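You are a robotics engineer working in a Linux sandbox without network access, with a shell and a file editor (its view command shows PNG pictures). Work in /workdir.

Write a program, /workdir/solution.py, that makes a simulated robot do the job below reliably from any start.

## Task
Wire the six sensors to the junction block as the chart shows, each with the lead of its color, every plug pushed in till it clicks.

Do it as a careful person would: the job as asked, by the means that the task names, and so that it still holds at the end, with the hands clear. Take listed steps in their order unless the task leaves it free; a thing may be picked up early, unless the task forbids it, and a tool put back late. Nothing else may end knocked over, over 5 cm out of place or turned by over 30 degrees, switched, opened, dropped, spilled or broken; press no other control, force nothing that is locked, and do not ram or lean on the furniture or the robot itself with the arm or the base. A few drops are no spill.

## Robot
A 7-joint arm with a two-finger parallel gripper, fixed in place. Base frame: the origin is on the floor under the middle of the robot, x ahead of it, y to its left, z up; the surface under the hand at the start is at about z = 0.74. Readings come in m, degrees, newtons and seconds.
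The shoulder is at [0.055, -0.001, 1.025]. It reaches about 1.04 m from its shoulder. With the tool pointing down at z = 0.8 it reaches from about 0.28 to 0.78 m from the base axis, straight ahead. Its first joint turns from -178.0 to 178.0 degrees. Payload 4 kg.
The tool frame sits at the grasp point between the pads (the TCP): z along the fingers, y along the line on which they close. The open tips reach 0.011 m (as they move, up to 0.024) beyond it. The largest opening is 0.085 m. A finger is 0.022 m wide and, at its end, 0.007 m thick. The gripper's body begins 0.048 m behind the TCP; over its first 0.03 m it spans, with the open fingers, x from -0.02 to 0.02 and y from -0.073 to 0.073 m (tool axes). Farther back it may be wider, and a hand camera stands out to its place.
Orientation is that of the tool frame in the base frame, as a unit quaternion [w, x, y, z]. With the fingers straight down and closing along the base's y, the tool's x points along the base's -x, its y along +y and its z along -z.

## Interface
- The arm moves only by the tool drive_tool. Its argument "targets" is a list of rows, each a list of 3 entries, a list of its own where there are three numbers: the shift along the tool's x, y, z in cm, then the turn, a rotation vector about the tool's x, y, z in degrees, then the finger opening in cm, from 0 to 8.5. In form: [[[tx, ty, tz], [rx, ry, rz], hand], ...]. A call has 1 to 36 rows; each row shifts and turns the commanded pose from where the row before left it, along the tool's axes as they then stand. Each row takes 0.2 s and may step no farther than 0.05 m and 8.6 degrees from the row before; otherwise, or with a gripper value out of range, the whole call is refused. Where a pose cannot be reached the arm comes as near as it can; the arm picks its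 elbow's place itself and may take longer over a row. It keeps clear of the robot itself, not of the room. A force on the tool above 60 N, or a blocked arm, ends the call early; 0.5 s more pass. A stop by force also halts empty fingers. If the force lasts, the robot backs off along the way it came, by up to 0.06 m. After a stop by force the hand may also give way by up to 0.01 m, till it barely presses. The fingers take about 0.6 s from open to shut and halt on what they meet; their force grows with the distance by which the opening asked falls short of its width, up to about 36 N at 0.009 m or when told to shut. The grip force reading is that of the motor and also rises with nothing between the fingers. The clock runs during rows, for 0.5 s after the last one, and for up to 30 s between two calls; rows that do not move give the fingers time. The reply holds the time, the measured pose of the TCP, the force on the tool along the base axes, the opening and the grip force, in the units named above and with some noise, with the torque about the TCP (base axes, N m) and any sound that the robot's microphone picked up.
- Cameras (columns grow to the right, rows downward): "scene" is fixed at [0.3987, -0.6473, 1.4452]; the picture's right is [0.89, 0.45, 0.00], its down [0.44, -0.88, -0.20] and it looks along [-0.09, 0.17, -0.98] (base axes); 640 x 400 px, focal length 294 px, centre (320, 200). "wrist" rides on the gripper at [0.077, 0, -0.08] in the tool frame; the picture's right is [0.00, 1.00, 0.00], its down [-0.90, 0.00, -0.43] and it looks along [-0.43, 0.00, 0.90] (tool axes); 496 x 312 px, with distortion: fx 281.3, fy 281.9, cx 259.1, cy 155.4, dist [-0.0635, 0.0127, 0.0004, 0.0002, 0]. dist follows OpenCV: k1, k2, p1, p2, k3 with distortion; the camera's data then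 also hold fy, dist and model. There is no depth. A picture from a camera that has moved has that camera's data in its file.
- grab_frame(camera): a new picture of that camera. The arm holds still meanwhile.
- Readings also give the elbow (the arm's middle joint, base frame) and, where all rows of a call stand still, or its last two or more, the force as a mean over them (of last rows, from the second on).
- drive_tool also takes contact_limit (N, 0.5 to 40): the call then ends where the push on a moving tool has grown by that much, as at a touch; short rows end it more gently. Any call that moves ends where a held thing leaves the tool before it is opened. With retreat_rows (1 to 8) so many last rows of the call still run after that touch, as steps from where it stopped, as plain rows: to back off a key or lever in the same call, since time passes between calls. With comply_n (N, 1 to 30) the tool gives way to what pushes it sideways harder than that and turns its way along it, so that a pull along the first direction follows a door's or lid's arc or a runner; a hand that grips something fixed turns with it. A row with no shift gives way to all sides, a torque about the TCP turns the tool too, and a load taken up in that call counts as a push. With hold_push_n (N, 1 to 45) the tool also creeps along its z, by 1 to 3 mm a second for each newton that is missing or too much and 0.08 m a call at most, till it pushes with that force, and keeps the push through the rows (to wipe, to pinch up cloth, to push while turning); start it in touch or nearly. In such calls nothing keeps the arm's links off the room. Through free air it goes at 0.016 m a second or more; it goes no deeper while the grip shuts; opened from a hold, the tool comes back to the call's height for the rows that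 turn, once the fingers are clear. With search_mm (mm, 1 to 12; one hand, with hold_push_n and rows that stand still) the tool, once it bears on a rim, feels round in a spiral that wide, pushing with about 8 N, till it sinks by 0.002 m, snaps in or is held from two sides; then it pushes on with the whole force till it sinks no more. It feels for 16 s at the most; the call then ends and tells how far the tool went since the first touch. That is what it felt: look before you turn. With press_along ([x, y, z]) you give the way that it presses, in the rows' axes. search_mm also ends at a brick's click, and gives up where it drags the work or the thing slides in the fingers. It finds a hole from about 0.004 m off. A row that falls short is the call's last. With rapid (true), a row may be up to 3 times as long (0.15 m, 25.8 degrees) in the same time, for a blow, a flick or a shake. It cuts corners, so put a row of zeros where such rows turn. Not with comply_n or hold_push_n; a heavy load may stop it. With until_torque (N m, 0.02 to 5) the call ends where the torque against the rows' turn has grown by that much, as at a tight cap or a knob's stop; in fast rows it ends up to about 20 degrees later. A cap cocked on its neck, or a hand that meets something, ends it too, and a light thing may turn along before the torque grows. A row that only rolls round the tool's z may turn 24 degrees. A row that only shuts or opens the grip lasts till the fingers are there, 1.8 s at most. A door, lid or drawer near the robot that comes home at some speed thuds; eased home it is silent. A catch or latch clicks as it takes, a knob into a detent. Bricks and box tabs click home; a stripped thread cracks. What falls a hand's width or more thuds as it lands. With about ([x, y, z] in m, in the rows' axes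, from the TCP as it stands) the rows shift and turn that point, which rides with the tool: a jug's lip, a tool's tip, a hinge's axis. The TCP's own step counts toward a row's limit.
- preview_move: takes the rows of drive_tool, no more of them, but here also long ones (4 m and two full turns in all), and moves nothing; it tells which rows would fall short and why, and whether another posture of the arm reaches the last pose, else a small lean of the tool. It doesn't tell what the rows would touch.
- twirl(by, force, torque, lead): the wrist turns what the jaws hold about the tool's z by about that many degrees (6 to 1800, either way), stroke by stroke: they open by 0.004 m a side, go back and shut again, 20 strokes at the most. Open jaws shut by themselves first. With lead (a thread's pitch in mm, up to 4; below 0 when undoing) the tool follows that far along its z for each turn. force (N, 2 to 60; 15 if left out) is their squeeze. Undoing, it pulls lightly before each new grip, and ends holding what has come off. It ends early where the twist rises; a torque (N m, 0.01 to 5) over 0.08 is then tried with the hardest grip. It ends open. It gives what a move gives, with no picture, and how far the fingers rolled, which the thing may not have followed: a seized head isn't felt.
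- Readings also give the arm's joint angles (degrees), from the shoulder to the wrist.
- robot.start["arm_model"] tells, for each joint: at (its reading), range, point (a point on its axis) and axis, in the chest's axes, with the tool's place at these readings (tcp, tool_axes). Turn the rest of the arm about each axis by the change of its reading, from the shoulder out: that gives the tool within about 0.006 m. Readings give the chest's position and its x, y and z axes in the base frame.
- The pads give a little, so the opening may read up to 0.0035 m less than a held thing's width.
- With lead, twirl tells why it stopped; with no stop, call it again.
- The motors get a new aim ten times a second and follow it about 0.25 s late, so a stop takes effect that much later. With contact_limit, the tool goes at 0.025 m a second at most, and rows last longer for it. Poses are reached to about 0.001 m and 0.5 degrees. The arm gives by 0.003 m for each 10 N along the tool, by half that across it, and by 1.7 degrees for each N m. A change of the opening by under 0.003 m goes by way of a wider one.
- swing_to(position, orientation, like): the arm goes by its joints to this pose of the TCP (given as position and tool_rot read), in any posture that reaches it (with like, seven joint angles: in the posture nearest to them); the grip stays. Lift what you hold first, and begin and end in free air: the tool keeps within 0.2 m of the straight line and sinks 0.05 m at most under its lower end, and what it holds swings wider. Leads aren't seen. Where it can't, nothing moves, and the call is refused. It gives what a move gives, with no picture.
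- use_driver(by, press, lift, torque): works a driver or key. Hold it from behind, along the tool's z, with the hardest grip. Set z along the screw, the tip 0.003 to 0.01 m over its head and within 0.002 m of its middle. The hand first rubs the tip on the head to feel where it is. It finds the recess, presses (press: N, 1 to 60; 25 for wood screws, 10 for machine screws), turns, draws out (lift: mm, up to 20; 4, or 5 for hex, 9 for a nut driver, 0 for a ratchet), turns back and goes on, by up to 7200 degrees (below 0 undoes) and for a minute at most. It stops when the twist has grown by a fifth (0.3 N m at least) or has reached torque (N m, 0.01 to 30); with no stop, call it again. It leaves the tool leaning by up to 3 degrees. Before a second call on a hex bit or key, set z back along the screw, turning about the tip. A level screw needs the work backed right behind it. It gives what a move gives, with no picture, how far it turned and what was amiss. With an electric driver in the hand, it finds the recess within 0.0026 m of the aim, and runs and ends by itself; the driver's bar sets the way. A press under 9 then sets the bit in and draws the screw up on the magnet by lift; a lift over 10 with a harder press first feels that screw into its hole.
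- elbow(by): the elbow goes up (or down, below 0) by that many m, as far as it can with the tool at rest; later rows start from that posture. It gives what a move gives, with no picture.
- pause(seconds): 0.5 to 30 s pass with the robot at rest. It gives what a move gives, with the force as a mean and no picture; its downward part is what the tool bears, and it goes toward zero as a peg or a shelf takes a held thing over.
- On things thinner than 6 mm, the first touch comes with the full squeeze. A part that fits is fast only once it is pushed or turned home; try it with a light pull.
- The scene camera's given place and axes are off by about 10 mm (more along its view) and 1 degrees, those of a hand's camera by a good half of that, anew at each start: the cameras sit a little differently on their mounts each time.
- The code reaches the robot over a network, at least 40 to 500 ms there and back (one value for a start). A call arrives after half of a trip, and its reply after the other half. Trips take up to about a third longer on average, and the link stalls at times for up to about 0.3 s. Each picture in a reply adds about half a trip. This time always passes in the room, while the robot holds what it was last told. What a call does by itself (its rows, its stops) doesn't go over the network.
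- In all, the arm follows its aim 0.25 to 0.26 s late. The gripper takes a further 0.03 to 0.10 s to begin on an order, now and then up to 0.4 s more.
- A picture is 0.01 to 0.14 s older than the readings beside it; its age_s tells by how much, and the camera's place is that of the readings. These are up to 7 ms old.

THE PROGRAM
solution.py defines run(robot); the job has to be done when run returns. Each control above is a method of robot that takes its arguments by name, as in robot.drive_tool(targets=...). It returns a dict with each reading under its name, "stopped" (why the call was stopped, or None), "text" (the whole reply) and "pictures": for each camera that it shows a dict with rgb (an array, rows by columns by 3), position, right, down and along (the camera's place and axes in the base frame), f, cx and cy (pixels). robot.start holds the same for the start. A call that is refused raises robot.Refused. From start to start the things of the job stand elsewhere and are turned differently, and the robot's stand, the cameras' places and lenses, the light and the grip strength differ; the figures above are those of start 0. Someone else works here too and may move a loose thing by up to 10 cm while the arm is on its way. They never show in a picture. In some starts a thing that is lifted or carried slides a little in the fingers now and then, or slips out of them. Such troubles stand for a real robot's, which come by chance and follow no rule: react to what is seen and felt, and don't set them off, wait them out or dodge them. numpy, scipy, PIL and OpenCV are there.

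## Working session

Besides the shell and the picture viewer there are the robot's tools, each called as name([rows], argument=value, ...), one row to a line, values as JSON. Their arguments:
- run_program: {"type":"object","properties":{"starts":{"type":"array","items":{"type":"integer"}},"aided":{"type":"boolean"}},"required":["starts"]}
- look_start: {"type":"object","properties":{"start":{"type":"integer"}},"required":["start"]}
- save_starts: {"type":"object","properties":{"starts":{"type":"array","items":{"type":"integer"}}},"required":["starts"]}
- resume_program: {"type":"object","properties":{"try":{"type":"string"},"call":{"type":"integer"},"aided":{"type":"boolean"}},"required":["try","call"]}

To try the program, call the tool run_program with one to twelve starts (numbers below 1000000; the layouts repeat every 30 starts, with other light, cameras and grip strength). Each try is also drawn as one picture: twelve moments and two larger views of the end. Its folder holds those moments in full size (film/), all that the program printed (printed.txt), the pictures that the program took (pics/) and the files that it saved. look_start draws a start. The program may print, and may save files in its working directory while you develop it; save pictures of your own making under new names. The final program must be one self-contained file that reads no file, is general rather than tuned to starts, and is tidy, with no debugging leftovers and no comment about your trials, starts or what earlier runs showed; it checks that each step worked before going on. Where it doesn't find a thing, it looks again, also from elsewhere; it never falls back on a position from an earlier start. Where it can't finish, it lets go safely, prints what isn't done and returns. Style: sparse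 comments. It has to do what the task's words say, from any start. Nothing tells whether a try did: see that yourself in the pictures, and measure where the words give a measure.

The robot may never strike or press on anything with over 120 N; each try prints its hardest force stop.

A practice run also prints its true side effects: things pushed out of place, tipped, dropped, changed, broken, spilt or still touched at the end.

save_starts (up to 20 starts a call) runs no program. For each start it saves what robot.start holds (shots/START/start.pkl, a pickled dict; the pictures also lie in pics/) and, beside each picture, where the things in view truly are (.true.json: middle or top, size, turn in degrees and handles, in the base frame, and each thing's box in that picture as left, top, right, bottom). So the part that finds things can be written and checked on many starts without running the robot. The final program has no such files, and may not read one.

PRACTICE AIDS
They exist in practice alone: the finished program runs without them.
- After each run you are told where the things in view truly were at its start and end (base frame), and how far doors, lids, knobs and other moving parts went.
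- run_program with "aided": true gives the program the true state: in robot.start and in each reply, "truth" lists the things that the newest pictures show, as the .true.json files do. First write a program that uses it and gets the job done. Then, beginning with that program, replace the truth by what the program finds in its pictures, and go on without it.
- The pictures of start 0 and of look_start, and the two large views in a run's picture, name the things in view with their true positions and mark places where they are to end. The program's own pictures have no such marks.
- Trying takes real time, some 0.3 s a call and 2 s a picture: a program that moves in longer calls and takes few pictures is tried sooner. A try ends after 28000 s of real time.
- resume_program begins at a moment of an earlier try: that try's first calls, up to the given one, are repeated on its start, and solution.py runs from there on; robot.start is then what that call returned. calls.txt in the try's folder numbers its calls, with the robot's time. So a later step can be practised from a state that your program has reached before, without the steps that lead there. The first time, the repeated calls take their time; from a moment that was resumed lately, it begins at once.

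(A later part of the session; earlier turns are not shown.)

run_program(starts=[212,214,217,223,224,226,228,232,237,215,210,239])

```text
start 212: the program ran to its end; ended at 1348 s after 505 calls; force stops 0; side effects: none; picture: runs/041_start212/film.png
truly, at the start (base frame, m): yellow lead middle [0.484, -0.331, 0.785]; yellow plug middle [0.582, -0.364, 0.747], turned -104.0 degrees; yellow plug middle [0.571, -0.408, 0.748], turned -104.0 degrees; green lead middle [0.414, 0.453, 0.743]; green plug middle [0.548, 0.457, 0.747], turned -98.0 degrees; green plug middle [0.542, 0.412, 0.747], turned -98.0 degrees; orange lead middle [0.384, -0.585, 0.743]; orange plug middle [0.515, -0.612, 0.747], turned -111.0 degrees; orange plug middle [0.499, -0.654, 0.747], turned -111.0 degrees; blue lead middle [0.59, 0.225, 0.743]; blue plug middle [0.724, 0.211, 0.747], turned -106.0 degrees; blue plug middle [0.712, 0.167, 0.747], turned -106.0 degrees; red lead middle [0.616, 0.361, 0.743]; red plug middle [0.75, 0.333, 0.747], turned -124.0 degrees; red plug middle [0.725, 0.296, 0.747], turned -124.0 degrees; white lead middle [0.457, -0.5, 0.743]
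truly, at the end (base frame, m): yellow lead middle [0.392, -0.02, 0.772]; yellow plug middle [0.456, -0.189, 0.78], turned -92.0 degrees; yellow plug middle [0.456, 0.149, 0.779], turned -2.0 degrees; green lead middle [0.374, -0.061, 0.764]; green plug middle [0.456, -0.23, 0.78], turned -90.0 degrees; green plug middle [0.456, 0.11, 0.78], turned -90.0 degrees; orange lead middle [0.358, -0.04, 0.756]; orange plug middle [0.456, -0.15, 0.78], turned -90.0 degrees; orange plug middle [0.456, 0.07, 0.78], turned -90.0 degrees; blue lead middle [0.368, -0.141, 0.771]; blue plug middle [0.456, -0.31, 0.78], turned -91.0 degrees; blue plug middle [0.456, 0.03, 0.781], turned -89.0 degrees; red lead middle [0.376, -0.178, 0.769]; red plug middle [0.456, -0.35, 0.78], turned -91.0 degrees; red plug middle [0.456, -0.01, 0.78], turned -90.0 degrees; white lead middle [0.354, -0.161, 0.764]
All six sensors are wired.
cpu 78 views 82 1343.6  []

start 214: the program ran to its end; ended at 1900 s after 811 calls; force stops 0; side effects: none; picture: runs/041_start214/film.png
truly, at the start (base frame, m): yellow lead middle [0.099, -0.56, 0.744]; yellow plug middle [0.221, -0.59, 0.747], turned -150.0 degrees; yellow plug middle [0.182, -0.612, 0.747], turned -150.0 degrees; green lead middle [0.743, -0.093, 0.745]; green plug middle [0.83, -0.194, 0.747], turned -151.0 degrees; green plug middle [0.79, -0.216, 0.747], turned -151.0 degrees; orange lead middle [0.094, -0.744, 0.743]; orange plug middle [0.192, -0.835, 0.747], turned -143.0 degrees; orange plug middle [0.156, -0.862, 0.747], turned -143.0 degrees; blue lead middle [0.609, -0.203, 0.743]; blue plug middle [0.664, -0.316, 0.747], turned -149.0 degrees; blue plug middle [0.625, -0.339, 0.747], turned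 -149.0 degrees; red lead middle [0.73, 0.011, 0.743]; red plug middle [0.78, -0.113, 0.747], turned -167.0 degrees; red plug middle [0.736, -0.123, 0.747], turned -167.0 degrees; white lead middle [0.206, -0.637, 0.745]
truly, at the end (base frame, m): yellow lead middle [0.331, -0.229, 0.77]; yellow plug middle [0.259, -0.386, 0.78], turned -135.0 degrees; yellow plug middle [0.499, -0.146, 0.78], turned -134.0 degrees; green lead middle [0.29, -0.235, 0.762]; green plug middle [0.231, -0.414, 0.781], turned -135.0 degrees; green plug middle [0.471, -0.174, 0.78], turned -134.0 degrees; orange lead middle [0.296, -0.21, 0.759]; orange plug middle [0.287, -0.358, 0.78], turned -135.0 degrees; orange plug middle [0.443, -0.203, 0.78], turned -134.0 degrees; blue lead middle [0.234, -0.292, 0.769]; blue plug middle [0.174, -0.471, 0.78], turned -135.0 degrees; blue plug middle [0.414, -0.231, 0.781], turned -134.0 degrees; red lead middle [0.207, -0.319, 0.77]; red plug middle [0.386, -0.259, 0.78], turned 46.0 degrees; red plug middle [0.146, -0.499, 0.78], turned 45.0 degrees; white lead middle [0.213, -0.304, 0.762]
All six sensors are wired.
cpu 260 views 168 1896.8  ['677:pick_up:the plug is hemmed in', '1097:search red', '1139:drag red', '1166:setdown', '1178:glance:the plug is not where it was', '1182:search red', "1230:close_on:something is in the fingers' way", '1249:search red', '1309:pick_up:the plug is hemmed in', '1329:search red', '1374:drag red', '1402:setdown', '1414:glance:the plug is not where it was', '1434:chase:the plug got away', '1440:search red', '1507:drag red', 'near', '1597:search red', '1653:drag red', '1685:setdown']

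start 217: the program ran to its end; ended at 1630 s after 709 calls; force stops 0; side effects: none; picture: runs/041_start217/film.png
truly, at the start (base frame, m): yellow lead middle [0.53, -0.368, 0.743]; yellow plug middle [0.663, -0.34, 0.747], turned -93.0 degrees; yellow plug middle [0.661, -0.385, 0.747], turned -93.0 degrees; green lead middle [0.379, 0.429, 0.745]; green plug middle [0.494, 0.5, 0.747], turned -68.0 degrees; green plug middle [0.509, 0.457, 0.749], turned -67.0 degrees; orange lead middle [0.618, -0.541, 0.743]; orange plug middle [0.75, -0.515, 0.747], turned -114.0 degrees; orange plug middle [0.732, -0.556, 0.747], turned -114.0 degrees; blue lead middle [0.555, 0.291, 0.743]; blue plug middle [0.687, 0.269, 0.747], turned -109.0 degrees; blue plug middle [0.672, 0.226, 0.747], turned -109.0 degrees; red lead middle [0.472, 0.42, 0.743]; red plug middle [0.608, 0.431, 0.747], turned -93.0 degrees; red plug middle [0.599, 0.387, 0.747], turned -90.0 degrees; white lead middle [0.519, -0.5, 0.743]
truly, at the end (base frame, m): yellow lead middle [0.377, 0.03, 0.766]; yellow plug middle [0.456, -0.14, 0.781], turned -91.0 degrees; yellow plug middle [0.456, 0.199, 0.781], turned -89.0 degrees; green lead middle [0.37, -0.013, 0.764]; green plug middle [0.456, -0.18, 0.781], turned -91.0 degrees; green plug middle [0.456, 0.159, 0.78], turned -89.0 degrees; orange lead middle [0.369, -0.002, 0.772]; orange plug middle [0.456, 0.12, 0.78], turned -90.0 degrees; orange plug middle [0.456, -0.1, 0.781], turned 90.0 degrees; blue lead middle [0.471, 0.39, 0.755]; blue plug middle [0.465, 0.257, 0.747], turned -97.0 degrees; blue plug middle [0.447, 0.261, 0.747], turned -105.0 degrees; red lead middle [0.375, -0.129, 0.765]; red plug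 middle [0.456, -0.3, 0.78], turned -91.0 degrees; red plug middle [0.456, 0.039, 0.781], turned -89.0 degrees; white lead middle [0.352, -0.111, 0.764]
Not wired: the blue lead
cpu 151 views 156 1625.9  ['896:sight:the plug is not where it was', '947:sight:the plug is not where it was', '994:sight:the plug is not where it was', '1038:sight:the plug is not where it was', '1062:search orange', '1140:setdown', '1341:search blue', '1378:drag blue', '1415:setdown', '1429:glance:the plug is not where it was', '1432:search blue', '1468:pick_up:the plug is hemmed in', '1509:pick_up:the plug is hemmed in', '1536:search blue', '1590:drag blue', '1590:hold_for:the lead offers no hold']

start 223: the program ran to its end; ended at 1295 s after 496 calls; force stops 0; side effects: none; picture: runs/041_start223/film.png
truly, at the start (base frame, m): yellow lead middle [0.088, -0.545, 0.743]; yellow plug middle [0.195, -0.628, 0.747], turned -140.0 degrees; yellow plug middle [0.161, -0.656, 0.747], turned -140.0 degrees; green lead middle [0.718, -0.109, 0.744]; green plug middle [0.851, -0.128, 0.747], turned -104.0 degrees; green plug middle [0.838, -0.167, 0.747], turned -112.0 degrees; orange lead middle [0.104, -0.749, 0.743]; orange plug middle [0.211, -0.817, 0.747], turned -172.0 degrees; orange plug middle [0.166, -0.824, 0.747], turned -172.0 degrees; blue lead middle [0.57, -0.129, 0.752]; blue plug middle [0.623, -0.243, 0.747], turned -154.0 degrees; blue plug middle [0.583, -0.263, 0.747], turned -154.0 degrees; red lead middle [0.661, -0.135, 0.744]; red plug middle [0.773, -0.205, 0.748], turned -132.0 degrees; red plug middle [0.752, -0.234, 0.747], turned -128.0 degrees; white lead middle [0.017, -0.601, 0.743]
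truly, at the end (base frame, m): yellow lead middle [0.323, -0.209, 0.766]; yellow plug middle [0.259, -0.386, 0.78], turned -136.0 degrees; yellow plug middle [0.499, -0.146, 0.78], turned -135.0 degrees; green lead middle [0.291, -0.236, 0.766]; green plug middle [0.23, -0.414, 0.779], turned -135.0 degrees; green plug middle [0.471, -0.174, 0.78], turned -134.0 degrees; orange lead middle [0.286, -0.258, 0.76]; orange plug middle [0.287, -0.358, 0.78], turned -135.0 degrees; orange plug middle [0.443, -0.203, 0.78], turned -135.0 degrees; blue lead middle [0.24, -0.289, 0.767]; blue plug middle [0.174, -0.471, 0.781], turned -136.0 degrees; blue plug middle [0.414, -0.231, 0.78], turned -135.0 degrees; red lead middle [0.216, -0.331, 0.773]; red plug middle [0.146, -0.499, 0.781], turned -136.0 degrees; red plug middle [0.386, -0.26, 0.78], turned 47.0 degrees; white lead middle [0.209, -0.294, 0.759]
All six sensors are wired.
cpu 85 views 79 1290.8  ['246:search orange', '1161:push False []', '1169:reseat']

start 224: the program ran to its end; ended at 1660 s after 804 calls; force stops 0; side effects: cw red lead a on the floor; cw red lead b on the floor; picture: runs/041_start224/film.png
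truly, at the start (base frame, m): yellow lead middle [0.317, -0.56, 0.743]; yellow plug middle [0.386, -0.677, 0.747], turned -171.0 degrees; yellow plug middle [0.342, -0.683, 0.747], turned -171.0 degrees; green lead middle [0.728, -0.082, 0.746]; green plug middle [0.866, -0.081, 0.747], turned -99.0 degrees; green plug middle [0.851, -0.127, 0.748], turned -95.0 degrees; orange lead middle [0.124, -0.693, 0.743]; orange plug middle [0.232, -0.772, 0.747], turned -136.0 degrees; orange plug middle [0.2, -0.803, 0.747], turned -136.0 degrees; blue lead middle [0.645, -0.136, 0.743]; blue plug middle [0.756, -0.214, 0.747], turned -132.0 degrees; blue plug middle [0.728, -0.237, 0.747], turned -134.0 degrees; red lead middle [0.713, -0.068, 0.743]; red plug middle [0.816, -0.152, 0.748], turned -139.0 degrees; red plug middle [0.784, -0.182, 0.747], turned -137.0 degrees; white lead middle [0.083, -0.615, 0.744]
truly, at the end (base frame, m): yellow lead middle [0.322, -0.209, 0.766]; yellow plug middle [0.259, -0.386, 0.781], turned -136.0 degrees; yellow plug middle [0.499, -0.146, 0.78], turned -135.0 degrees; green lead middle [0.291, -0.233, 0.775]; green plug middle [0.231, -0.414, 0.781], turned -136.0 degrees; green plug middle [0.471, -0.174, 0.78], turned -135.0 degrees; orange lead middle [0.291, -0.205, 0.766]; orange plug middle [0.287, -0.358, 0.781], turned -135.0 degrees; orange plug middle [0.443, -0.203, 0.78], turned -135.0 degrees; blue lead middle [0.235, -0.291, 0.768]; blue plug middle [0.175, -0.471, 0.78], turned -136.0 degrees; blue plug middle [0.415, -0.231, 0.78], turned -135.0 degrees; white lead middle [0.208, -0.294, 0.76]; white plug middle [0.203, -0.443, 0.78], turned -135.0 degrees; white plug middle [0.358, -0.287, 0.781], turned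 -135.0 degrees; wiring chart middle [0.529, -0.456, 0.873], turned -136.0 degrees
Not wired: the red lead
cpu 189 views 181 1656.5  ['1031:carry:the lead caught or slipped', '1031:wire:the lead caught or slipped', '1053:search red', '1115:drag red', '1154:setdown', '1173:chase:the plug got away', '1178:search red', '1207:drag red', '1207:hold_for:the lead offers no hold', '1225:search red', '1337:drag red', '1337:hold_for:the lead offers no hold', '1363:search red', '1475:drag red', '1475:hold_for:the lead offers no hold', '1499:search red', '1619:drag red', '1619:hold_for:the lead offers no hold']

start 226: the program ran to its end; ended at 1314 s after 541 calls; force stops 0; side effects: none; picture: runs/041_start226/film.png
truly, at the start (base frame, m): yellow lead middle [0.593, -0.226, 0.745]; yellow plug middle [0.714, -0.169, 0.748], turned -56.0 degrees; green lead middle [0.365, 0.628, 0.743]; green plug middle [0.493, 0.668, 0.747], turned -82.0 degrees; green plug middle [0.499, 0.623, 0.747], turned -82.0 degrees; orange lead middle [0.539, -0.439, 0.743]; orange plug middle [0.67, -0.413, 0.747], turned -88.0 degrees; orange plug middle [0.672, -0.458, 0.747], turned -88.0 degrees; blue lead middle [0.468, 0.399, 0.743]; blue plug middle [0.576, 0.452, 0.747], turned -54.0 degrees; blue plug middle [0.602, 0.415, 0.747], turned -54.0 degrees; red lead middle [0.61, 0.563, 0.743]; red plug middle [0.744, 0.565, 0.747], turned -99.0 degrees; red plug middle [0.737, 0.52, 0.747], turned -99.0 degrees; white lead middle [0.611, -0.202, 0.744]; white plug middle [0.735, -0.253, 0.747], turned -122.0 degrees
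truly, at the end (base frame, m): yellow lead middle [0.374, 0.18, 0.767]; yellow plug middle [0.456, 0.01, 0.781], turned -90.0 degrees; yellow plug middle [0.456, 0.35, 0.78], turned -90.0 degrees; green lead middle [0.382, 0.138, 0.759]; green plug middle [0.456, -0.03, 0.781], turned -91.0 degrees; green plug middle [0.456, 0.31, 0.78], turned -89.0 degrees; orange lead middle [0.357, 0.158, 0.758]; orange plug middle [0.456, 0.05, 0.781], turned 10.0 degrees; orange plug middle [0.456, 0.27, 0.78], turned -89.0 degrees; blue lead middle [0.384, 0.064, 0.763]; blue plug middle [0.456, -0.11, 0.781], turned -91.0 degrees; blue plug middle [0.456, 0.23, 0.781], turned -90.0 degrees; red lead middle [0.372, 0.022, 0.766]; red plug middle [0.456, -0.15, 0.781], turned -91.0 degrees; red plug middle [0.456, 0.19, 0.781], turned -90.0 degrees; white lead middle [0.354, 0.041, 0.769]
All six sensors are wired.
cpu 94 views 94 1310.6  ['721:line_up:the plug has turned in the fingers', '747:setdown', '1122:search white']

start 228: the program ran to its end; ended at 1203 s after 488 calls; force stops 0; side effects: none; picture: runs/041_start228/film.png
truly, at the start (base frame, m): yellow lead middle [0.446, -0.375, 0.744]; yellow plug middle [0.579, -0.37, 0.747], turned -112.0 degrees; yellow plug middle [0.54, -0.403, 0.748], turned -106.0 degrees; green lead middle [0.59, 0.417, 0.743]; green plug middle [0.722, 0.389, 0.747], turned -112.0 degrees; green plug middle [0.705, 0.347, 0.747], turned -112.0 degrees; orange lead middle [0.374, -0.654, 0.743]; orange plug middle [0.496, -0.598, 0.747], turned -75.0 degrees; orange plug middle [0.507, -0.642, 0.747], turned -75.0 degrees; blue lead middle [0.369, 0.294, 0.744]; blue plug middle [0.497, 0.335, 0.747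], turned -81.0 degrees; blue plug middle [0.504, 0.291, 0.748], turned -84.0 degrees; red lead middle [0.501, 0.28, 0.743]; red plug middle [0.634, 0.303, 0.747], turned -90.0 degrees; red plug middle [0.633, 0.258, 0.747], turned -90.0 degrees; white lead middle [0.538, -0.446, 0.743]
truly, at the end (base frame, m): yellow lead middle [0.395, -0.035, 0.78]; yellow plug middle [0.456, -0.189, 0.781], turned -92.0 degrees; yellow plug middle [0.456, 0.15, 0.781], turned -89.0 degrees; green lead middle [0.376, -0.062, 0.763]; green plug middle [0.456, -0.23, 0.78], turned -91.0 degrees; green plug middle [0.456, 0.109, 0.781], turned -89.0 degrees; orange lead middle [0.356, -0.04, 0.762]; orange plug middle [0.456, -0.15, 0.781], turned -90.0 degrees; orange plug middle [0.456, 0.069, 0.78], turned -89.0 degrees; blue lead middle [0.372, -0.141, 0.772]; blue plug middle [0.456, -0.31, 0.781], turned -91.0 degrees; blue plug middle [0.456, 0.03, 0.78], turned -90.0 degrees; red lead middle [0.372, -0.178, 0.768]; red plug middle [0.456, -0.35, 0.781], turned -91.0 degrees; red plug middle [0.456, -0.01, 0.781], turned -90.0 degrees; white lead middle [0.356, -0.159, 0.763]
All six sensors are wired.
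cpu 68 views 77 1199.3  []

start 232: the program ran to its end; ended at 1465 s after 667 calls; force stops 0; side effects: none; picture: runs/041_start232/film.png
truly, at the start (base frame, m): yellow lead middle [0.19, -0.505, 0.776]; yellow plug middle [0.188, -0.615, 0.747], turned -171.0 degrees; yellow plug middle [0.144, -0.621, 0.748], turned -169.0 degrees; green lead middle [0.829, 0.012, 0.742]; green plug middle [0.885, -0.11, 0.747], turned -165.0 degrees; green plug middle [0.841, -0.122, 0.747], turned -165.0 degrees; orange lead middle [0.127, -0.727, 0.743]; orange plug middle [0.228, -0.813, 0.747], turned -169.0 degrees; orange plug middle [0.184, -0.822, 0.747], turned -169.0 degrees; blue lead middle [0.664, -0.143, 0.743]; blue plug middle [0.776, -0.217, 0.747], turned -133.0 degrees; blue plug middle [0.745, -0.25, 0.747], turned -133.0 degrees; red lead middle [0.621, -0.022, 0.743]; red plug middle [0.733, -0.096, 0.747], turned -133.0 degrees; red plug middle [0.703, -0.129, 0.747], turned -133.0 degrees; white lead middle [0.098, -0.649, 0.743]
truly, at the end (base frame, m): yellow lead middle [0.331, -0.208, 0.761]; yellow plug middle [0.259, -0.386, 0.78], turned -135.0 degrees; yellow plug middle [0.499, -0.146, 0.78], turned -134.0 degrees; green lead middle [0.293, -0.237, 0.764]; green plug middle [0.231, -0.414, 0.78], turned -136.0 degrees; green plug middle [0.471, -0.174, 0.781], turned -134.0 degrees; orange lead middle [0.299, -0.205, 0.767]; orange plug middle [0.287, -0.358, 0.781], turned -136.0 degrees; orange plug middle [0.443, -0.202, 0.781], turned -135.0 degrees; blue lead middle [0.233, -0.29, 0.774]; blue plug middle [0.174, -0.471, 0.78], turned -136.0 degrees; blue plug middle [0.415, -0.231, 0.78], turned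 -135.0 degrees; red lead middle [0.209, -0.32, 0.767]; red plug middle [0.146, -0.499, 0.78], turned -136.0 degrees; red plug middle [0.386, -0.259, 0.78], turned -135.0 degrees; white lead middle [0.206, -0.291, 0.766]
truly, parts that move: brown kit box lid flap turns from 90 (shut) to 0 (open) degrees: 0 at the start, 0 to 0 on the way, 0 at the end
All six sensors are wired.
cpu 106 views 116 1462.0  ['392:sight:the plug is not where it was', '411:search yellow', '437:over yellow', '543:close_on:the fingers caught too much', '588:close_on:the fingers missed', '630:close_on:the fingers caught too much']

start 237: the program ran to its end; ended at 1176 s after 488 calls; force stops 0; side effects: none; picture: runs/041_start237/film.png
truly, at the start (base frame, m): yellow lead middle [0.175, -0.506, 0.744]; yellow plug middle [0.257, -0.614, 0.747], turned -159.0 degrees; yellow plug middle [0.215, -0.63, 0.747], turned -159.0 degrees; green lead middle [0.71, 0.074, 0.743]; green plug middle [0.827, 0.009, 0.747], turned -129.0 degrees; green plug middle [0.799, -0.026, 0.747], turned -129.0 degrees; orange lead middle [0.135, -0.748, 0.744]; orange plug middle [0.26, -0.803, 0.747], turned -142.0 degrees; orange plug middle [0.224, -0.831, 0.747], turned -142.0 degrees; blue lead middle [0.717, -0.188, 0.743]; blue plug middle [0.81, -0.285, 0.747], turned -146.0 degrees; blue plug middle [0.772, -0.311, 0.747], turned -146.0 degrees; red lead middle [0.803, -0.131, 0.743]; red plug middle [0.923, -0.191, 0.747], turned -126.0 degrees; red plug middle [0.896, -0.227, 0.747], turned -126.0 degrees; white lead middle [0.044, -0.651, 0.743]
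truly, at the end (base frame, m): yellow lead middle [0.393, -0.212, 0.764]; yellow plug middle [0.33, -0.386, 0.781], turned -135.0 degrees; yellow plug middle [0.57, -0.146, 0.781], turned -134.0 degrees; green lead middle [0.364, -0.239, 0.763]; green plug middle [0.301, -0.414, 0.781], turned -136.0 degrees; green plug middle [0.541, -0.174, 0.78], turned -134.0 degrees; orange lead middle [0.361, -0.206, 0.767]; orange plug middle [0.358, -0.358, 0.781], turned -135.0 degrees; orange plug middle [0.514, -0.203, 0.78], turned -135.0 degrees; blue lead middle [0.303, -0.29, 0.774]; blue plug middle [0.245, -0.471, 0.78], turned -135.0 degrees; blue plug middle [0.485, -0.231, 0.781], turned -135.0 degrees; red lead middle [0.278, -0.318, 0.767]; red plug middle [0.217, -0.499, 0.78], turned -136.0 degrees; red plug middle [0.457, -0.259, 0.781], turned -134.0 degrees; white lead middle [0.279, -0.294, 0.763]
All six sensors are wired.
cpu 71 views 79 1172.5  []

start 215: the program ran to its end; ended at 1510 s after 589 calls; force stops 0; side effects: none; picture: runs/041_start215/film.png
truly, at the start (base frame, m): yellow lead middle [0.205, -0.543, 0.743]; yellow plug middle [0.328, -0.556, 0.747], turned -150.0 degrees; yellow plug middle [0.289, -0.579, 0.747], turned -150.0 degrees; green lead middle [0.694, 0.135, 0.743]; green plug middle [0.798, 0.05, 0.747], turned -139.0 degrees; green plug middle [0.764, 0.02, 0.747], turned -139.0 degrees; orange lead middle [0.098, -0.754, 0.743]; orange plug middle [0.212, -0.827, 0.747], turned -136.0 degrees; orange plug middle [0.18, -0.858, 0.747], turned -136.0 degrees; blue lead middle [0.652, -0.145, 0.751]; blue plug middle [0.772, -0.198, 0.747], turned -120.0 degrees; blue plug middle [0.749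, -0.237, 0.747], turned -120.0 degrees; red lead middle [0.697, -0.044, 0.743]; red plug middle [0.814, -0.109, 0.747], turned -129.0 degrees; red plug middle [0.786, -0.145, 0.747], turned -129.0 degrees; white lead middle [0.015, -0.586, 0.743]
truly, at the end (base frame, m): yellow lead middle [0.364, -0.19, 0.765]; yellow plug middle [0.294, -0.351, 0.781], turned -135.0 degrees; yellow plug middle [0.534, -0.111, 0.781], turned -134.0 degrees; green lead middle [0.329, -0.204, 0.761]; green plug middle [0.266, -0.379, 0.78], turned -136.0 degrees; green plug middle [0.506, -0.139, 0.78], turned -134.0 degrees; orange lead middle [0.33, -0.173, 0.763]; orange plug middle [0.323, -0.323, 0.78], turned -135.0 degrees; orange plug middle [0.478, -0.167, 0.78], turned -135.0 degrees; blue lead middle [0.265, -0.254, 0.77]; blue plug middle [0.21, -0.436, 0.78], turned -135.0 degrees; blue plug middle [0.45, -0.196, 0.78], turned -135.0 degrees; red lead middle [0.244, -0.284, 0.765]; red plug middle [0.182, -0.464, 0.78], turned -136.0 degrees; red plug middle [0.421, -0.224, 0.78], turned -134.0 degrees; white lead middle [0.244, -0.261, 0.761]
All six sensors are wired.
cpu 106 views 107 1505.6  ['759:search yellow', "819:close_on:something is in the fingers' way", "884:close_on:something is in the fingers' way", '909:search yellow', '938:over yellow']

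start 210: the program ran to its end; ended at 2053 s after 835 calls; force stops 0; side effects: cw red lead a on the floor; cw red lead b on the floor; picture: runs/041_start210/film.png
truly, at the start (base frame, m): yellow lead middle [0.111, -0.444, 0.743]; yellow plug middle [0.2, -0.544, 0.747], turned -148.0 degrees; yellow plug middle [0.162, -0.568, 0.747], turned -148.0 degrees; green lead middle [0.76, 0.114, 0.743]; green plug middle [0.882, 0.057, 0.747], turned -125.0 degrees; green plug middle [0.856, 0.02, 0.747], turned -125.0 degrees; orange lead middle [0.079, -0.726, 0.743]; orange plug middle [0.196, -0.791, 0.747], turned -128.0 degrees; orange plug middle [0.168, -0.826, 0.747], turned -128.0 degrees; blue lead middle [0.661, -0.066, 0.743]; blue plug middle [0.747, -0.162, 0.747], turned -138.0 degrees; blue plug middle [0.714, -0.192, 0.747], turned -138.0 degrees; red lead middle [0.714, 0.06, 0.743]; red plug middle [0.83, -0.008, 0.747], turned -130.0 degrees; red plug middle [0.801, -0.043, 0.747], turned -130.0 degrees; white lead middle [0.109, -0.542, 0.743]
truly, at the end (base frame, m): yellow lead middle [0.39, -0.137, 0.765]; yellow plug middle [0.33, -0.316, 0.78], turned -135.0 degrees; yellow plug middle [0.57, -0.075, 0.78], turned -134.0 degrees; green lead middle [0.362, -0.164, 0.766]; green plug middle [0.301, -0.344, 0.78], turned -135.0 degrees; green plug middle [0.542, -0.104, 0.78], turned -134.0 degrees; orange lead middle [0.366, -0.139, 0.757]; orange plug middle [0.358, -0.287, 0.781], turned -136.0 degrees; orange plug middle [0.514, -0.132, 0.78], turned -135.0 degrees; blue lead middle [0.307, -0.221, 0.767]; blue plug middle [0.245, -0.4, 0.78], turned -136.0 degrees; blue plug middle [0.485, -0.16,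 0.781], turned -135.0 degrees; white lead middle [0.291, -0.224, 0.778]; white plug middle [0.273, -0.372, 0.78], turned 45.0 degrees; white plug middle [0.428, -0.216, 0.781], turned -135.0 degrees; wiring chart middle [0.543, -0.464, 0.873], turned -140.0 degrees
Not wired: the red lead
cpu 157 views 198 2048.3  ['560:carry:the lead caught or slipped', '1162:search red', '1306:drag red', '1306:hold_for:the lead offers no hold', '1335:search red', '1480:drag red', '1480:hold_for:the lead offers no hold', '1510:search red', '1657:drag red', '1657:hold_for:the lead offers no hold', '1686:search red', '1830:drag red', '1830:hold_for:the lead offers no hold', '1859:search red', '2004:drag red', '2004:hold_for:the lead offers no hold']

start 239: the program ran to its end; ended at 1556 s after 666 calls; force stops 0; side effects: none; picture: runs/041_start239/film.png
truly, at the start (base frame, m): yellow lead middle [0.185, -0.614, 0.746]; yellow plug middle [0.318, -0.619, 0.747], turned -104.0 degrees; yellow plug middle [0.308, -0.672, 0.747], turned -106.0 degrees; green lead middle [0.767, 0.0, 0.743]; green plug middle [0.89, -0.052, 0.747], turned -122.0 degrees; green plug middle [0.867, -0.09, 0.747], turned -125.0 degrees; orange lead middle [-0.01, -0.581, 0.743]; orange plug middle [0.054, -0.698, 0.747], turned -161.0 degrees; orange plug middle [0.012, -0.713, 0.747], turned -161.0 degrees; blue lead middle [0.6, -0.074, 0.743]; blue plug middle [0.719, -0.132, 0.747], turned -123.0 degrees; blue plug middle [0.695, -0.169, 0.747], turned -123.0 degrees; red lead middle [0.77, -0.13, 0.743]; red plug middle [0.813, -0.257, 0.747], turned -171.0 degrees; red plug middle [0.769, -0.264, 0.747], turned -171.0 degrees; white lead middle [0.154, -0.615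, 0.744]
truly, at the end (base frame, m): yellow lead middle [0.356, -0.173, 0.767]; yellow plug middle [0.295, -0.351, 0.781], turned -136.0 degrees; yellow plug middle [0.535, -0.111, 0.78], turned -134.0 degrees; green lead middle [0.328, -0.202, 0.764]; green plug middle [0.266, -0.379, 0.781], turned -136.0 degrees; green plug middle [0.506, -0.139, 0.78], turned -134.0 degrees; orange lead middle [0.329, -0.174, 0.757]; orange plug middle [0.323, -0.322, 0.781], turned -135.0 degrees; orange plug middle [0.478, -0.167, 0.779], turned -134.0 degrees; blue lead middle [0.269, -0.26, 0.77]; blue plug middle [0.21, -0.435, 0.781], turned -136.0 degrees; blue plug middle [0.449, -0.196, 0.781], turned -134.0 degrees; red lead middle [0.242, -0.283, 0.777]; red plug middle [0.181, -0.464, 0.781], turned -135.0 degrees; red plug middle [0.421, -0.224, 0.781], turned -134.0 degrees; white lead middle [0.244, -0.257, 0.767]
All six sensors are wired.
cpu 115 views 108 1552.5  ['560:search blue', '583:over blue', '780:carry:the lead caught or slipped', '780:wire:the lead caught or slipped', '1142:search red', '1180:drag red', 'near', "1266:close_on:something is in the fingers' way", '1352:search red', '1372:over red']
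```

```bash
cd /workdir; cat dev/show.sh; cat dev/tops.py | head -40; grep -v "   view\|drive" runs/041_start210/log.txt | cut -c1-330 | awk '$1<1340'
```

```text
#!/bin/sh
# run from to
grep -v -e '   view' -e ' scan ' -e 'drive {.contact_limit.: [4-9]}' -e 'hold_push' runs/$1/log.txt | awk -v a=$2 -v b=$3 '$1>=a && $1<=b' | cut -c1-${4:-135}
# run,u,v,size,t : the last view at or before t
from top import *
ims=[];L={}
for spec in sys.argv[1:]:
    run,u0,v0,size,t=spec.split(','); G=L.setdefault(run,None) or loadlog(run); L[run]=G; u0,v0,size,t=map(float,(u0,v0,size,t)); P=G['bench'].place(u0,v0); best=None
    for i,x in enumerate(G['views']):
        v=View.__new__(View); v.__dict__.update(x[2]); uv=v.project(P)
        if x[1]<=t+0.1 and 20<uv[0]<476 and 0<uv[1]<290 and (P-v.position)@v.axes[:,2]>0.05 and 'chart' not in x[0]: best=i
    ims.append(top(G,best,u0,v0,size))
montage(ims,5)
  99.1 prepared {'yellow': (0, 1), 'green': (1, 2), 'orange': (2, 0), 'blue': (3, 4), 'red': (4, 5), 'white': (5, 3)} [ 0.0019 -0.0008 -0.0051  0.0022 -0.0031  0.0066]
 126.7 scan white[0.423, 0.115, 0.007] y-27 p0 b0.89 n0.66; yellow[0.342, 0.046, 0.007] y-12 p0 b0.96 n0.72; yellow[0.386, 0.036, 0.007] y-13 p0 b0.96 n0.80; red[-0.435, 0.116, 0.007] y4 p0 b0.94 n0.71; blue[-0.314, 0.163, 0.007] y-2 p0 b0.93 n0.63; white[0.463, 0.094, 0.007] y-26 p0 b0.87 n0.68; blue[-0.269, 0.161, 0.007] y-3 p
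 126.7 WIRE orange[0.565, 0.222, 0.007] y7 p0 b0.93 n0.62 flip1 tilt30 roll0 op0.026 cost1.0 direct []
 144.0  sight orange[0.566, 0.222, 0.007] y6 p0 b0.95 n0.77
 144.0  take orange[0.566, 0.222, 0.007] y6 p0 b0.95 n0.77 flip1 tilt30 roll0 op0.026 cost1.0 direct 
 157.1  took 0.0149 c[-1.8, -0.0, 22.1] pitch29.9 yaw-0.0 off [-0.2  0.  -0. ]
 215.4  laid [-0.38, -0.04, 0.0]
 224.1  refit c[-1.2, 0.0, 22.0] pitch31.0 yaw-0.1 0.0149
 234.3  pushed True ['snap'] off [-0.4  2.1  1.4]
 260.2 scan white[0.423, 0.115, 0.007] y-27 p0 b0.89 n0.67; yellow[0.341, 0.046, 0.007] y-12 p0 b0.96 n0.71; yellow[0.386, 0.036, 0.007] y-13 p0 b0.96 n0.82; white[0.463, 0.095, 0.007] y-26 p0 b0.87 n0.69; orange[-0.371, 0.012, 0.007] y23 p0 b0.93 n0.59 crowded; blue[-0.269, 0.16, 0.007] y-3 p0 b0.93 n0.54; blue[-0.316, 0.17, 0.
 260.2 WIRE orange[-0.371, 0.012, 0.007] y23 p0 b0.93 n0.59 crowded flip1 tilt0 roll0 op0.026 cost0.0 direct ['S']
 271.8  sight orange[-0.37, 0.011, 0.007] y21 p0 b0.94 n0.86 crowded
 271.8  take orange[-0.37, 0.011, 0.007] y21 p0 b0.94 n0.86 crowded flip1 tilt0 roll0 op0.026 cost0.0 direct 
 281.8  took 0.0152 c[-0.3, 0.0, 20.4] pitch-0.0 yaw-0.0 off [ 0.6 -1.7  2. ]
 314.4  refit c[-1.7, -0.0, 20.9] pitch3.0 yaw-0.0 0.0149
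 326.4  pushed True ['snap'] off [ 0.2 -0.9 -1.2]
 341.7 scan blue[-0.318, 0.171, 0.007] y-3 p0 b0.94 n0.67; red[-0.461, 0.134, 0.007] y13 p0 b0.94 n0.67 crowded; blue[-0.269, 0.16, 0.007] y-3 p0 b0.93 n0.72; red[-0.482, 0.112, 0.007] y0 p0 b0.93 n0.84 crowded; green[-0.518, 0.111, 0.007] y9 p0 b0.87 n0.69; green[-0.562, 0.102, 0.007] y9 p0 b0.87 n0.73; white[0.423, 0.115, 0.00
 341.7 WIRE green[-0.518, 0.111, 0.007] y9 p0 b0.87 n0.69 flip1 tilt20 roll0 op0.021 cost2.0 direct []
 357.8  sight green[-0.518, 0.111, 0.007] y9 p0 b0.93 n0.82
 357.8  take green[-0.518, 0.111, 0.007] y9 p0 b0.93 n0.82 flip1 tilt20 roll0 op0.021 cost2.1 direct 
 366.5  took 0.0148 c[-1.6, 0.0, 22.3] pitch20.1 yaw-0.0 off [0.9 0.6 1. ]
 406.9  laid [-0.49, -0.06, 0.0]
 415.8  refit c[-1.5, -0.0, 22.4] pitch20.2 yaw0.1 0.0148
 427.0  pushed True ['snap'] off [-0.   1.4  1.1]
 436.9 scan green[-0.499, 0.002, 0.007] y43 p0 b0.90 n0.54; blue[-0.317, 0.171, 0.007] y-3 p0 b0.93 n0.52; blue[-0.269, 0.16, 0.007] y-3 p0 b0.92 n0.55; white[0.423, 0.115, 0.007] y-27 p0 b0.89 n0.67; yellow[0.341, 0.046, 0.007] y-12 p0 b0.96 n0.71; yellow[0.386, 0.036, 0.007] y-13 p0 b0.96 n0.82; white[0.463, 0.095, 0.007] y-26
 436.9 WIRE green[-0.499, 0.002, 0.007] y43 p0 b0.90 n0.54 flip1 tilt0 roll0 op0.026 cost0.0 direct ['S']
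 446.9  sight green[-0.499, 0.002, 0.007] y42 p0 b0.90 n0.87
 446.9  take green[-0.499, 0.002, 0.007] y42 p0 b0.90 n0.87 flip1 tilt0 roll0 op0.026 cost0.0 direct 
 455.6  took 0.0147 c[0.2, -0.0, 18.7] pitch-0.1 yaw0.0 off [-0.3  0.1  0. ]
 496.1  refit c[-0.9, -0.6, 18.7] pitch-1.6 yaw0.7 0.0147
 510.5  pushed True ['snap'] off [-0.4  0.4  0.9]
 526.2 scan blue[-0.317, 0.171, 0.007] y-3 p0 b0.93 n0.64; blue[-0.269, 0.16, 0.007] y-2 p0 b0.92 n0.71; white[0.423, 0.115, 0.007] y-27 p0 b0.89 n0.67; yellow[0.341, 0.046, 0.007] y-12 p0 b0.96 n0.71; yellow[0.386, 0.036, 0.007] y-13 p0 b0.96 n0.82; white[0.463, 0.095, 0.007] y-26 p0 b0.87 n0.69
 526.2 WIRE yellow[0.386, 0.036, 0.007] y-13 p0 b0.96 n0.82 flip1 tilt0 roll0 op0.026 cost0.0 direct []
 540.3  sight yellow[0.386, 0.036, 0.007] y-14 p0 b0.97 n0.95
 540.3  take yellow[0.386, 0.036, 0.007] y-14 p0 b0.97 n0.95 flip1 tilt0 roll0 op0.026 cost0.0 direct 
 555.1  took 0.0166 c[0.6, -0.0, 17.8] pitch-0.1 yaw0.0 off [-0.6  0.1  0. ]
 560.4 !! TROUBLE in carry the lead caught or slipped | stopped in row 2: the force on the tool changed by as much as was asked; the commanded pose now lies on the row's line, as far along as the tool got | w 0.0162 [0.386, 0.029, 0.094] 
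 614.6  laid [-0.43, -0.04, 0.0]
 623.7  refit c[-0.0, -0.1, 18.1] pitch0.4 yaw-0.0 0.0147
 633.3  pushed True ['snap'] off [-0.4  0.4  1.2]
 658.7 scan white[0.448, 0.085, 0.007] y22 p0 b0.89 n0.71; white[0.485, 0.084, 0.007] y-22 p0 b0.86 n0.71; yellow[-0.463, 0.005, 0.007] y30 p0 b0.96 n0.58; blue[-0.318, 0.171, 0.007] y-3 p0 b0.94 n0.52; blue[-0.269, 0.16, 0.007] y-3 p0 b0.92 n0.57
 658.7 WIRE yellow[-0.463, 0.005, 0.007] y30 p0 b0.96 n0.58 flip1 tilt0 roll0 op0.026 cost0.0 direct ['S']
 669.2  sight yellow[-0.463, 0.006, 0.007] y30 p0 b0.96 n0.86
 669.2  take yellow[-0.463, 0.006, 0.007] y30 p0 b0.96 n0.86 flip1 tilt0 roll0 op0.026 cost0.0 direct 
 682.0  took 0.0152 c[0.5, 0.0, 18.8] pitch-0.1 yaw0.0 off [0.1 0.1 0.5]
 719.9  refit c[-1.4, -0.5, 18.7] pitch-0.8 yaw0.1 0.015
 733.5  pushed True ['snap'] off [-0.2  0.7  1.3]
 749.0 scan blue[-0.317, 0.171, 0.007] y-4 p0 b0.92 n0.69; blue[-0.269, 0.16, 0.007] y-2 p0 b0.92 n0.68; white[0.448, 0.085, 0.007] y22 p0 b0.89 n0.71; white[0.485, 0.084, 0.007] y-22 p0 b0.86 n0.71
 749.0 WIRE white[0.448, 0.085, 0.007] y22 p0 b0.89 n0.71 flip1 tilt0 roll0 op0.021 cost1.5 direct []
 763.8  sight white[0.448, 0.085, 0.007] y22 p0 b0.87 n0.88
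 763.8  take white[0.448, 0.085, 0.007] y22 p0 b0.87 n0.88 flip1 tilt0 roll0 op0.021 cost1.8 direct 
 774.0  took 0.0153 c[-0.6, 0.0, 19.3] pitch-0.0 yaw0.0 off [ 0.5 -0.2  0.6]
 813.5  laid [0.41, -0.02, 0.0]
 822.5  refit c[-1.8, -0.1, 18.8] pitch-1.4 yaw0.1 0.0149
 836.3  pushed True ['snap'] off [ 0.2 -0.6  1.6]
 848.3 scan white[0.292, 0.082, 0.007] y-20 p0 b0.85 n0.63; blue[-0.317, 0.171, 0.007] y-4 p0 b0.92 n0.69; blue[-0.269, 0.16, 0.007] y-2 p0 b0.92 n0.68
 848.3 WIRE white[0.292, 0.082, 0.007] y-20 p0 b0.85 n0.63 flip1 tilt0 roll0 op0.026 cost0.0 direct ['X']
 869.2  sight white[0.293, 0.082, 0.007] y-20 p0 b0.94 n0.91
 869.2  take white[0.293, 0.082, 0.007] y-20 p0 b0.94 n0.91 flip1 tilt0 roll0 op0.026 cost0.0 direct 
 879.5  took 0.0147 c[-0.1, -0.0, 19.1] pitch0.2 yaw-0.0 off [-0.1 -0.4 -0.7]
 911.0  refit c[-1.4, -0.1, 18.6] pitch-1.0 yaw0.1 0.0147
 922.1  pushed True ['snap'] off [-0.3 -0.8  1.4]
 938.8 scan blue[-0.317, 0.171, 0.007] y-4 p0 b0.92 n0.69; blue[-0.269, 0.16, 0.007] y-2 p0 b0.92 n0.68
 938.8 WIRE blue[-0.317, 0.171, 0.007] y-4 p0 b0.92 n0.69 flip1 tilt0 roll0 op0.026 cost0.0 direct []
 954.3  sight blue[-0.317, 0.171, 0.007] y-5 p0 b0.92 n0.87
 954.3  take blue[-0.317, 0.171, 0.007] y-5 p0 b0.92 n0.87 flip1 tilt0 roll0 op0.026 cost0.0 direct 
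 965.8  took 0.0148 c[0.6, -0.0, 18.3] pitch-0.1 yaw0.0 off [-0.9  0.1 -0.5]
1023.8  laid [0.41, -0.02, 0.0]
1032.9  refit c[-0.8, -0.3, 18.5] pitch0.6 yaw-0.1 0.0148
1047.8  pushed True ['snap'] off [-0.7  0.2  0.1]
1072.5 scan blue[0.365, -0.027, 0.007] y-17 p0 b0.91 n0.69
1072.5 WIRE blue[0.365, -0.027, 0.007] y-17 p0 b0.91 n0.69 flip1 tilt0 roll0 op0.026 cost0.0 direct ['X']
1085.2  sight blue[0.366, -0.027, 0.007] y-17 p0 b0.93 n0.90
1085.2  take blue[0.366, -0.027, 0.007] y-17 p0 b0.93 n0.90 flip1 tilt0 roll0 op0.026 cost0.0 direct 
1095.6  took 0.0149 c[0.1, -0.0, 18.2] pitch-0.1 yaw0.0 off [-0.8 -0.3 -0.1]
1130.8  refit c[-1.1, -0.3, 18.8] pitch1.9 yaw0.0 0.0149
1144.9  pushed True ['snap'] off [0.1 0.1 0.3]
1162.1 scan 
1162.1 SEARCH red
1190.7 scan 
1201.0 scan 
1205.7 scan 
1211.2 scan 
1216.2 scan 
1221.8 scan 
1231.0 scan 
1237.1 scan 
1246.3 scan 
1252.7 scan 
1262.2 scan 
1267.4 scan 
1272.0 scan 
1286.0 scan 
1291.2 scan 
1299.9 scan 
1306.2 scan 
1306.2 DRAG red
1306.2 !! TROUBLE in hold_for the lead offers no hold | None | w 0.0852 [0.465, 0.233, 0.192] 
1335.2 scan 
1335.2 SEARCH red
```

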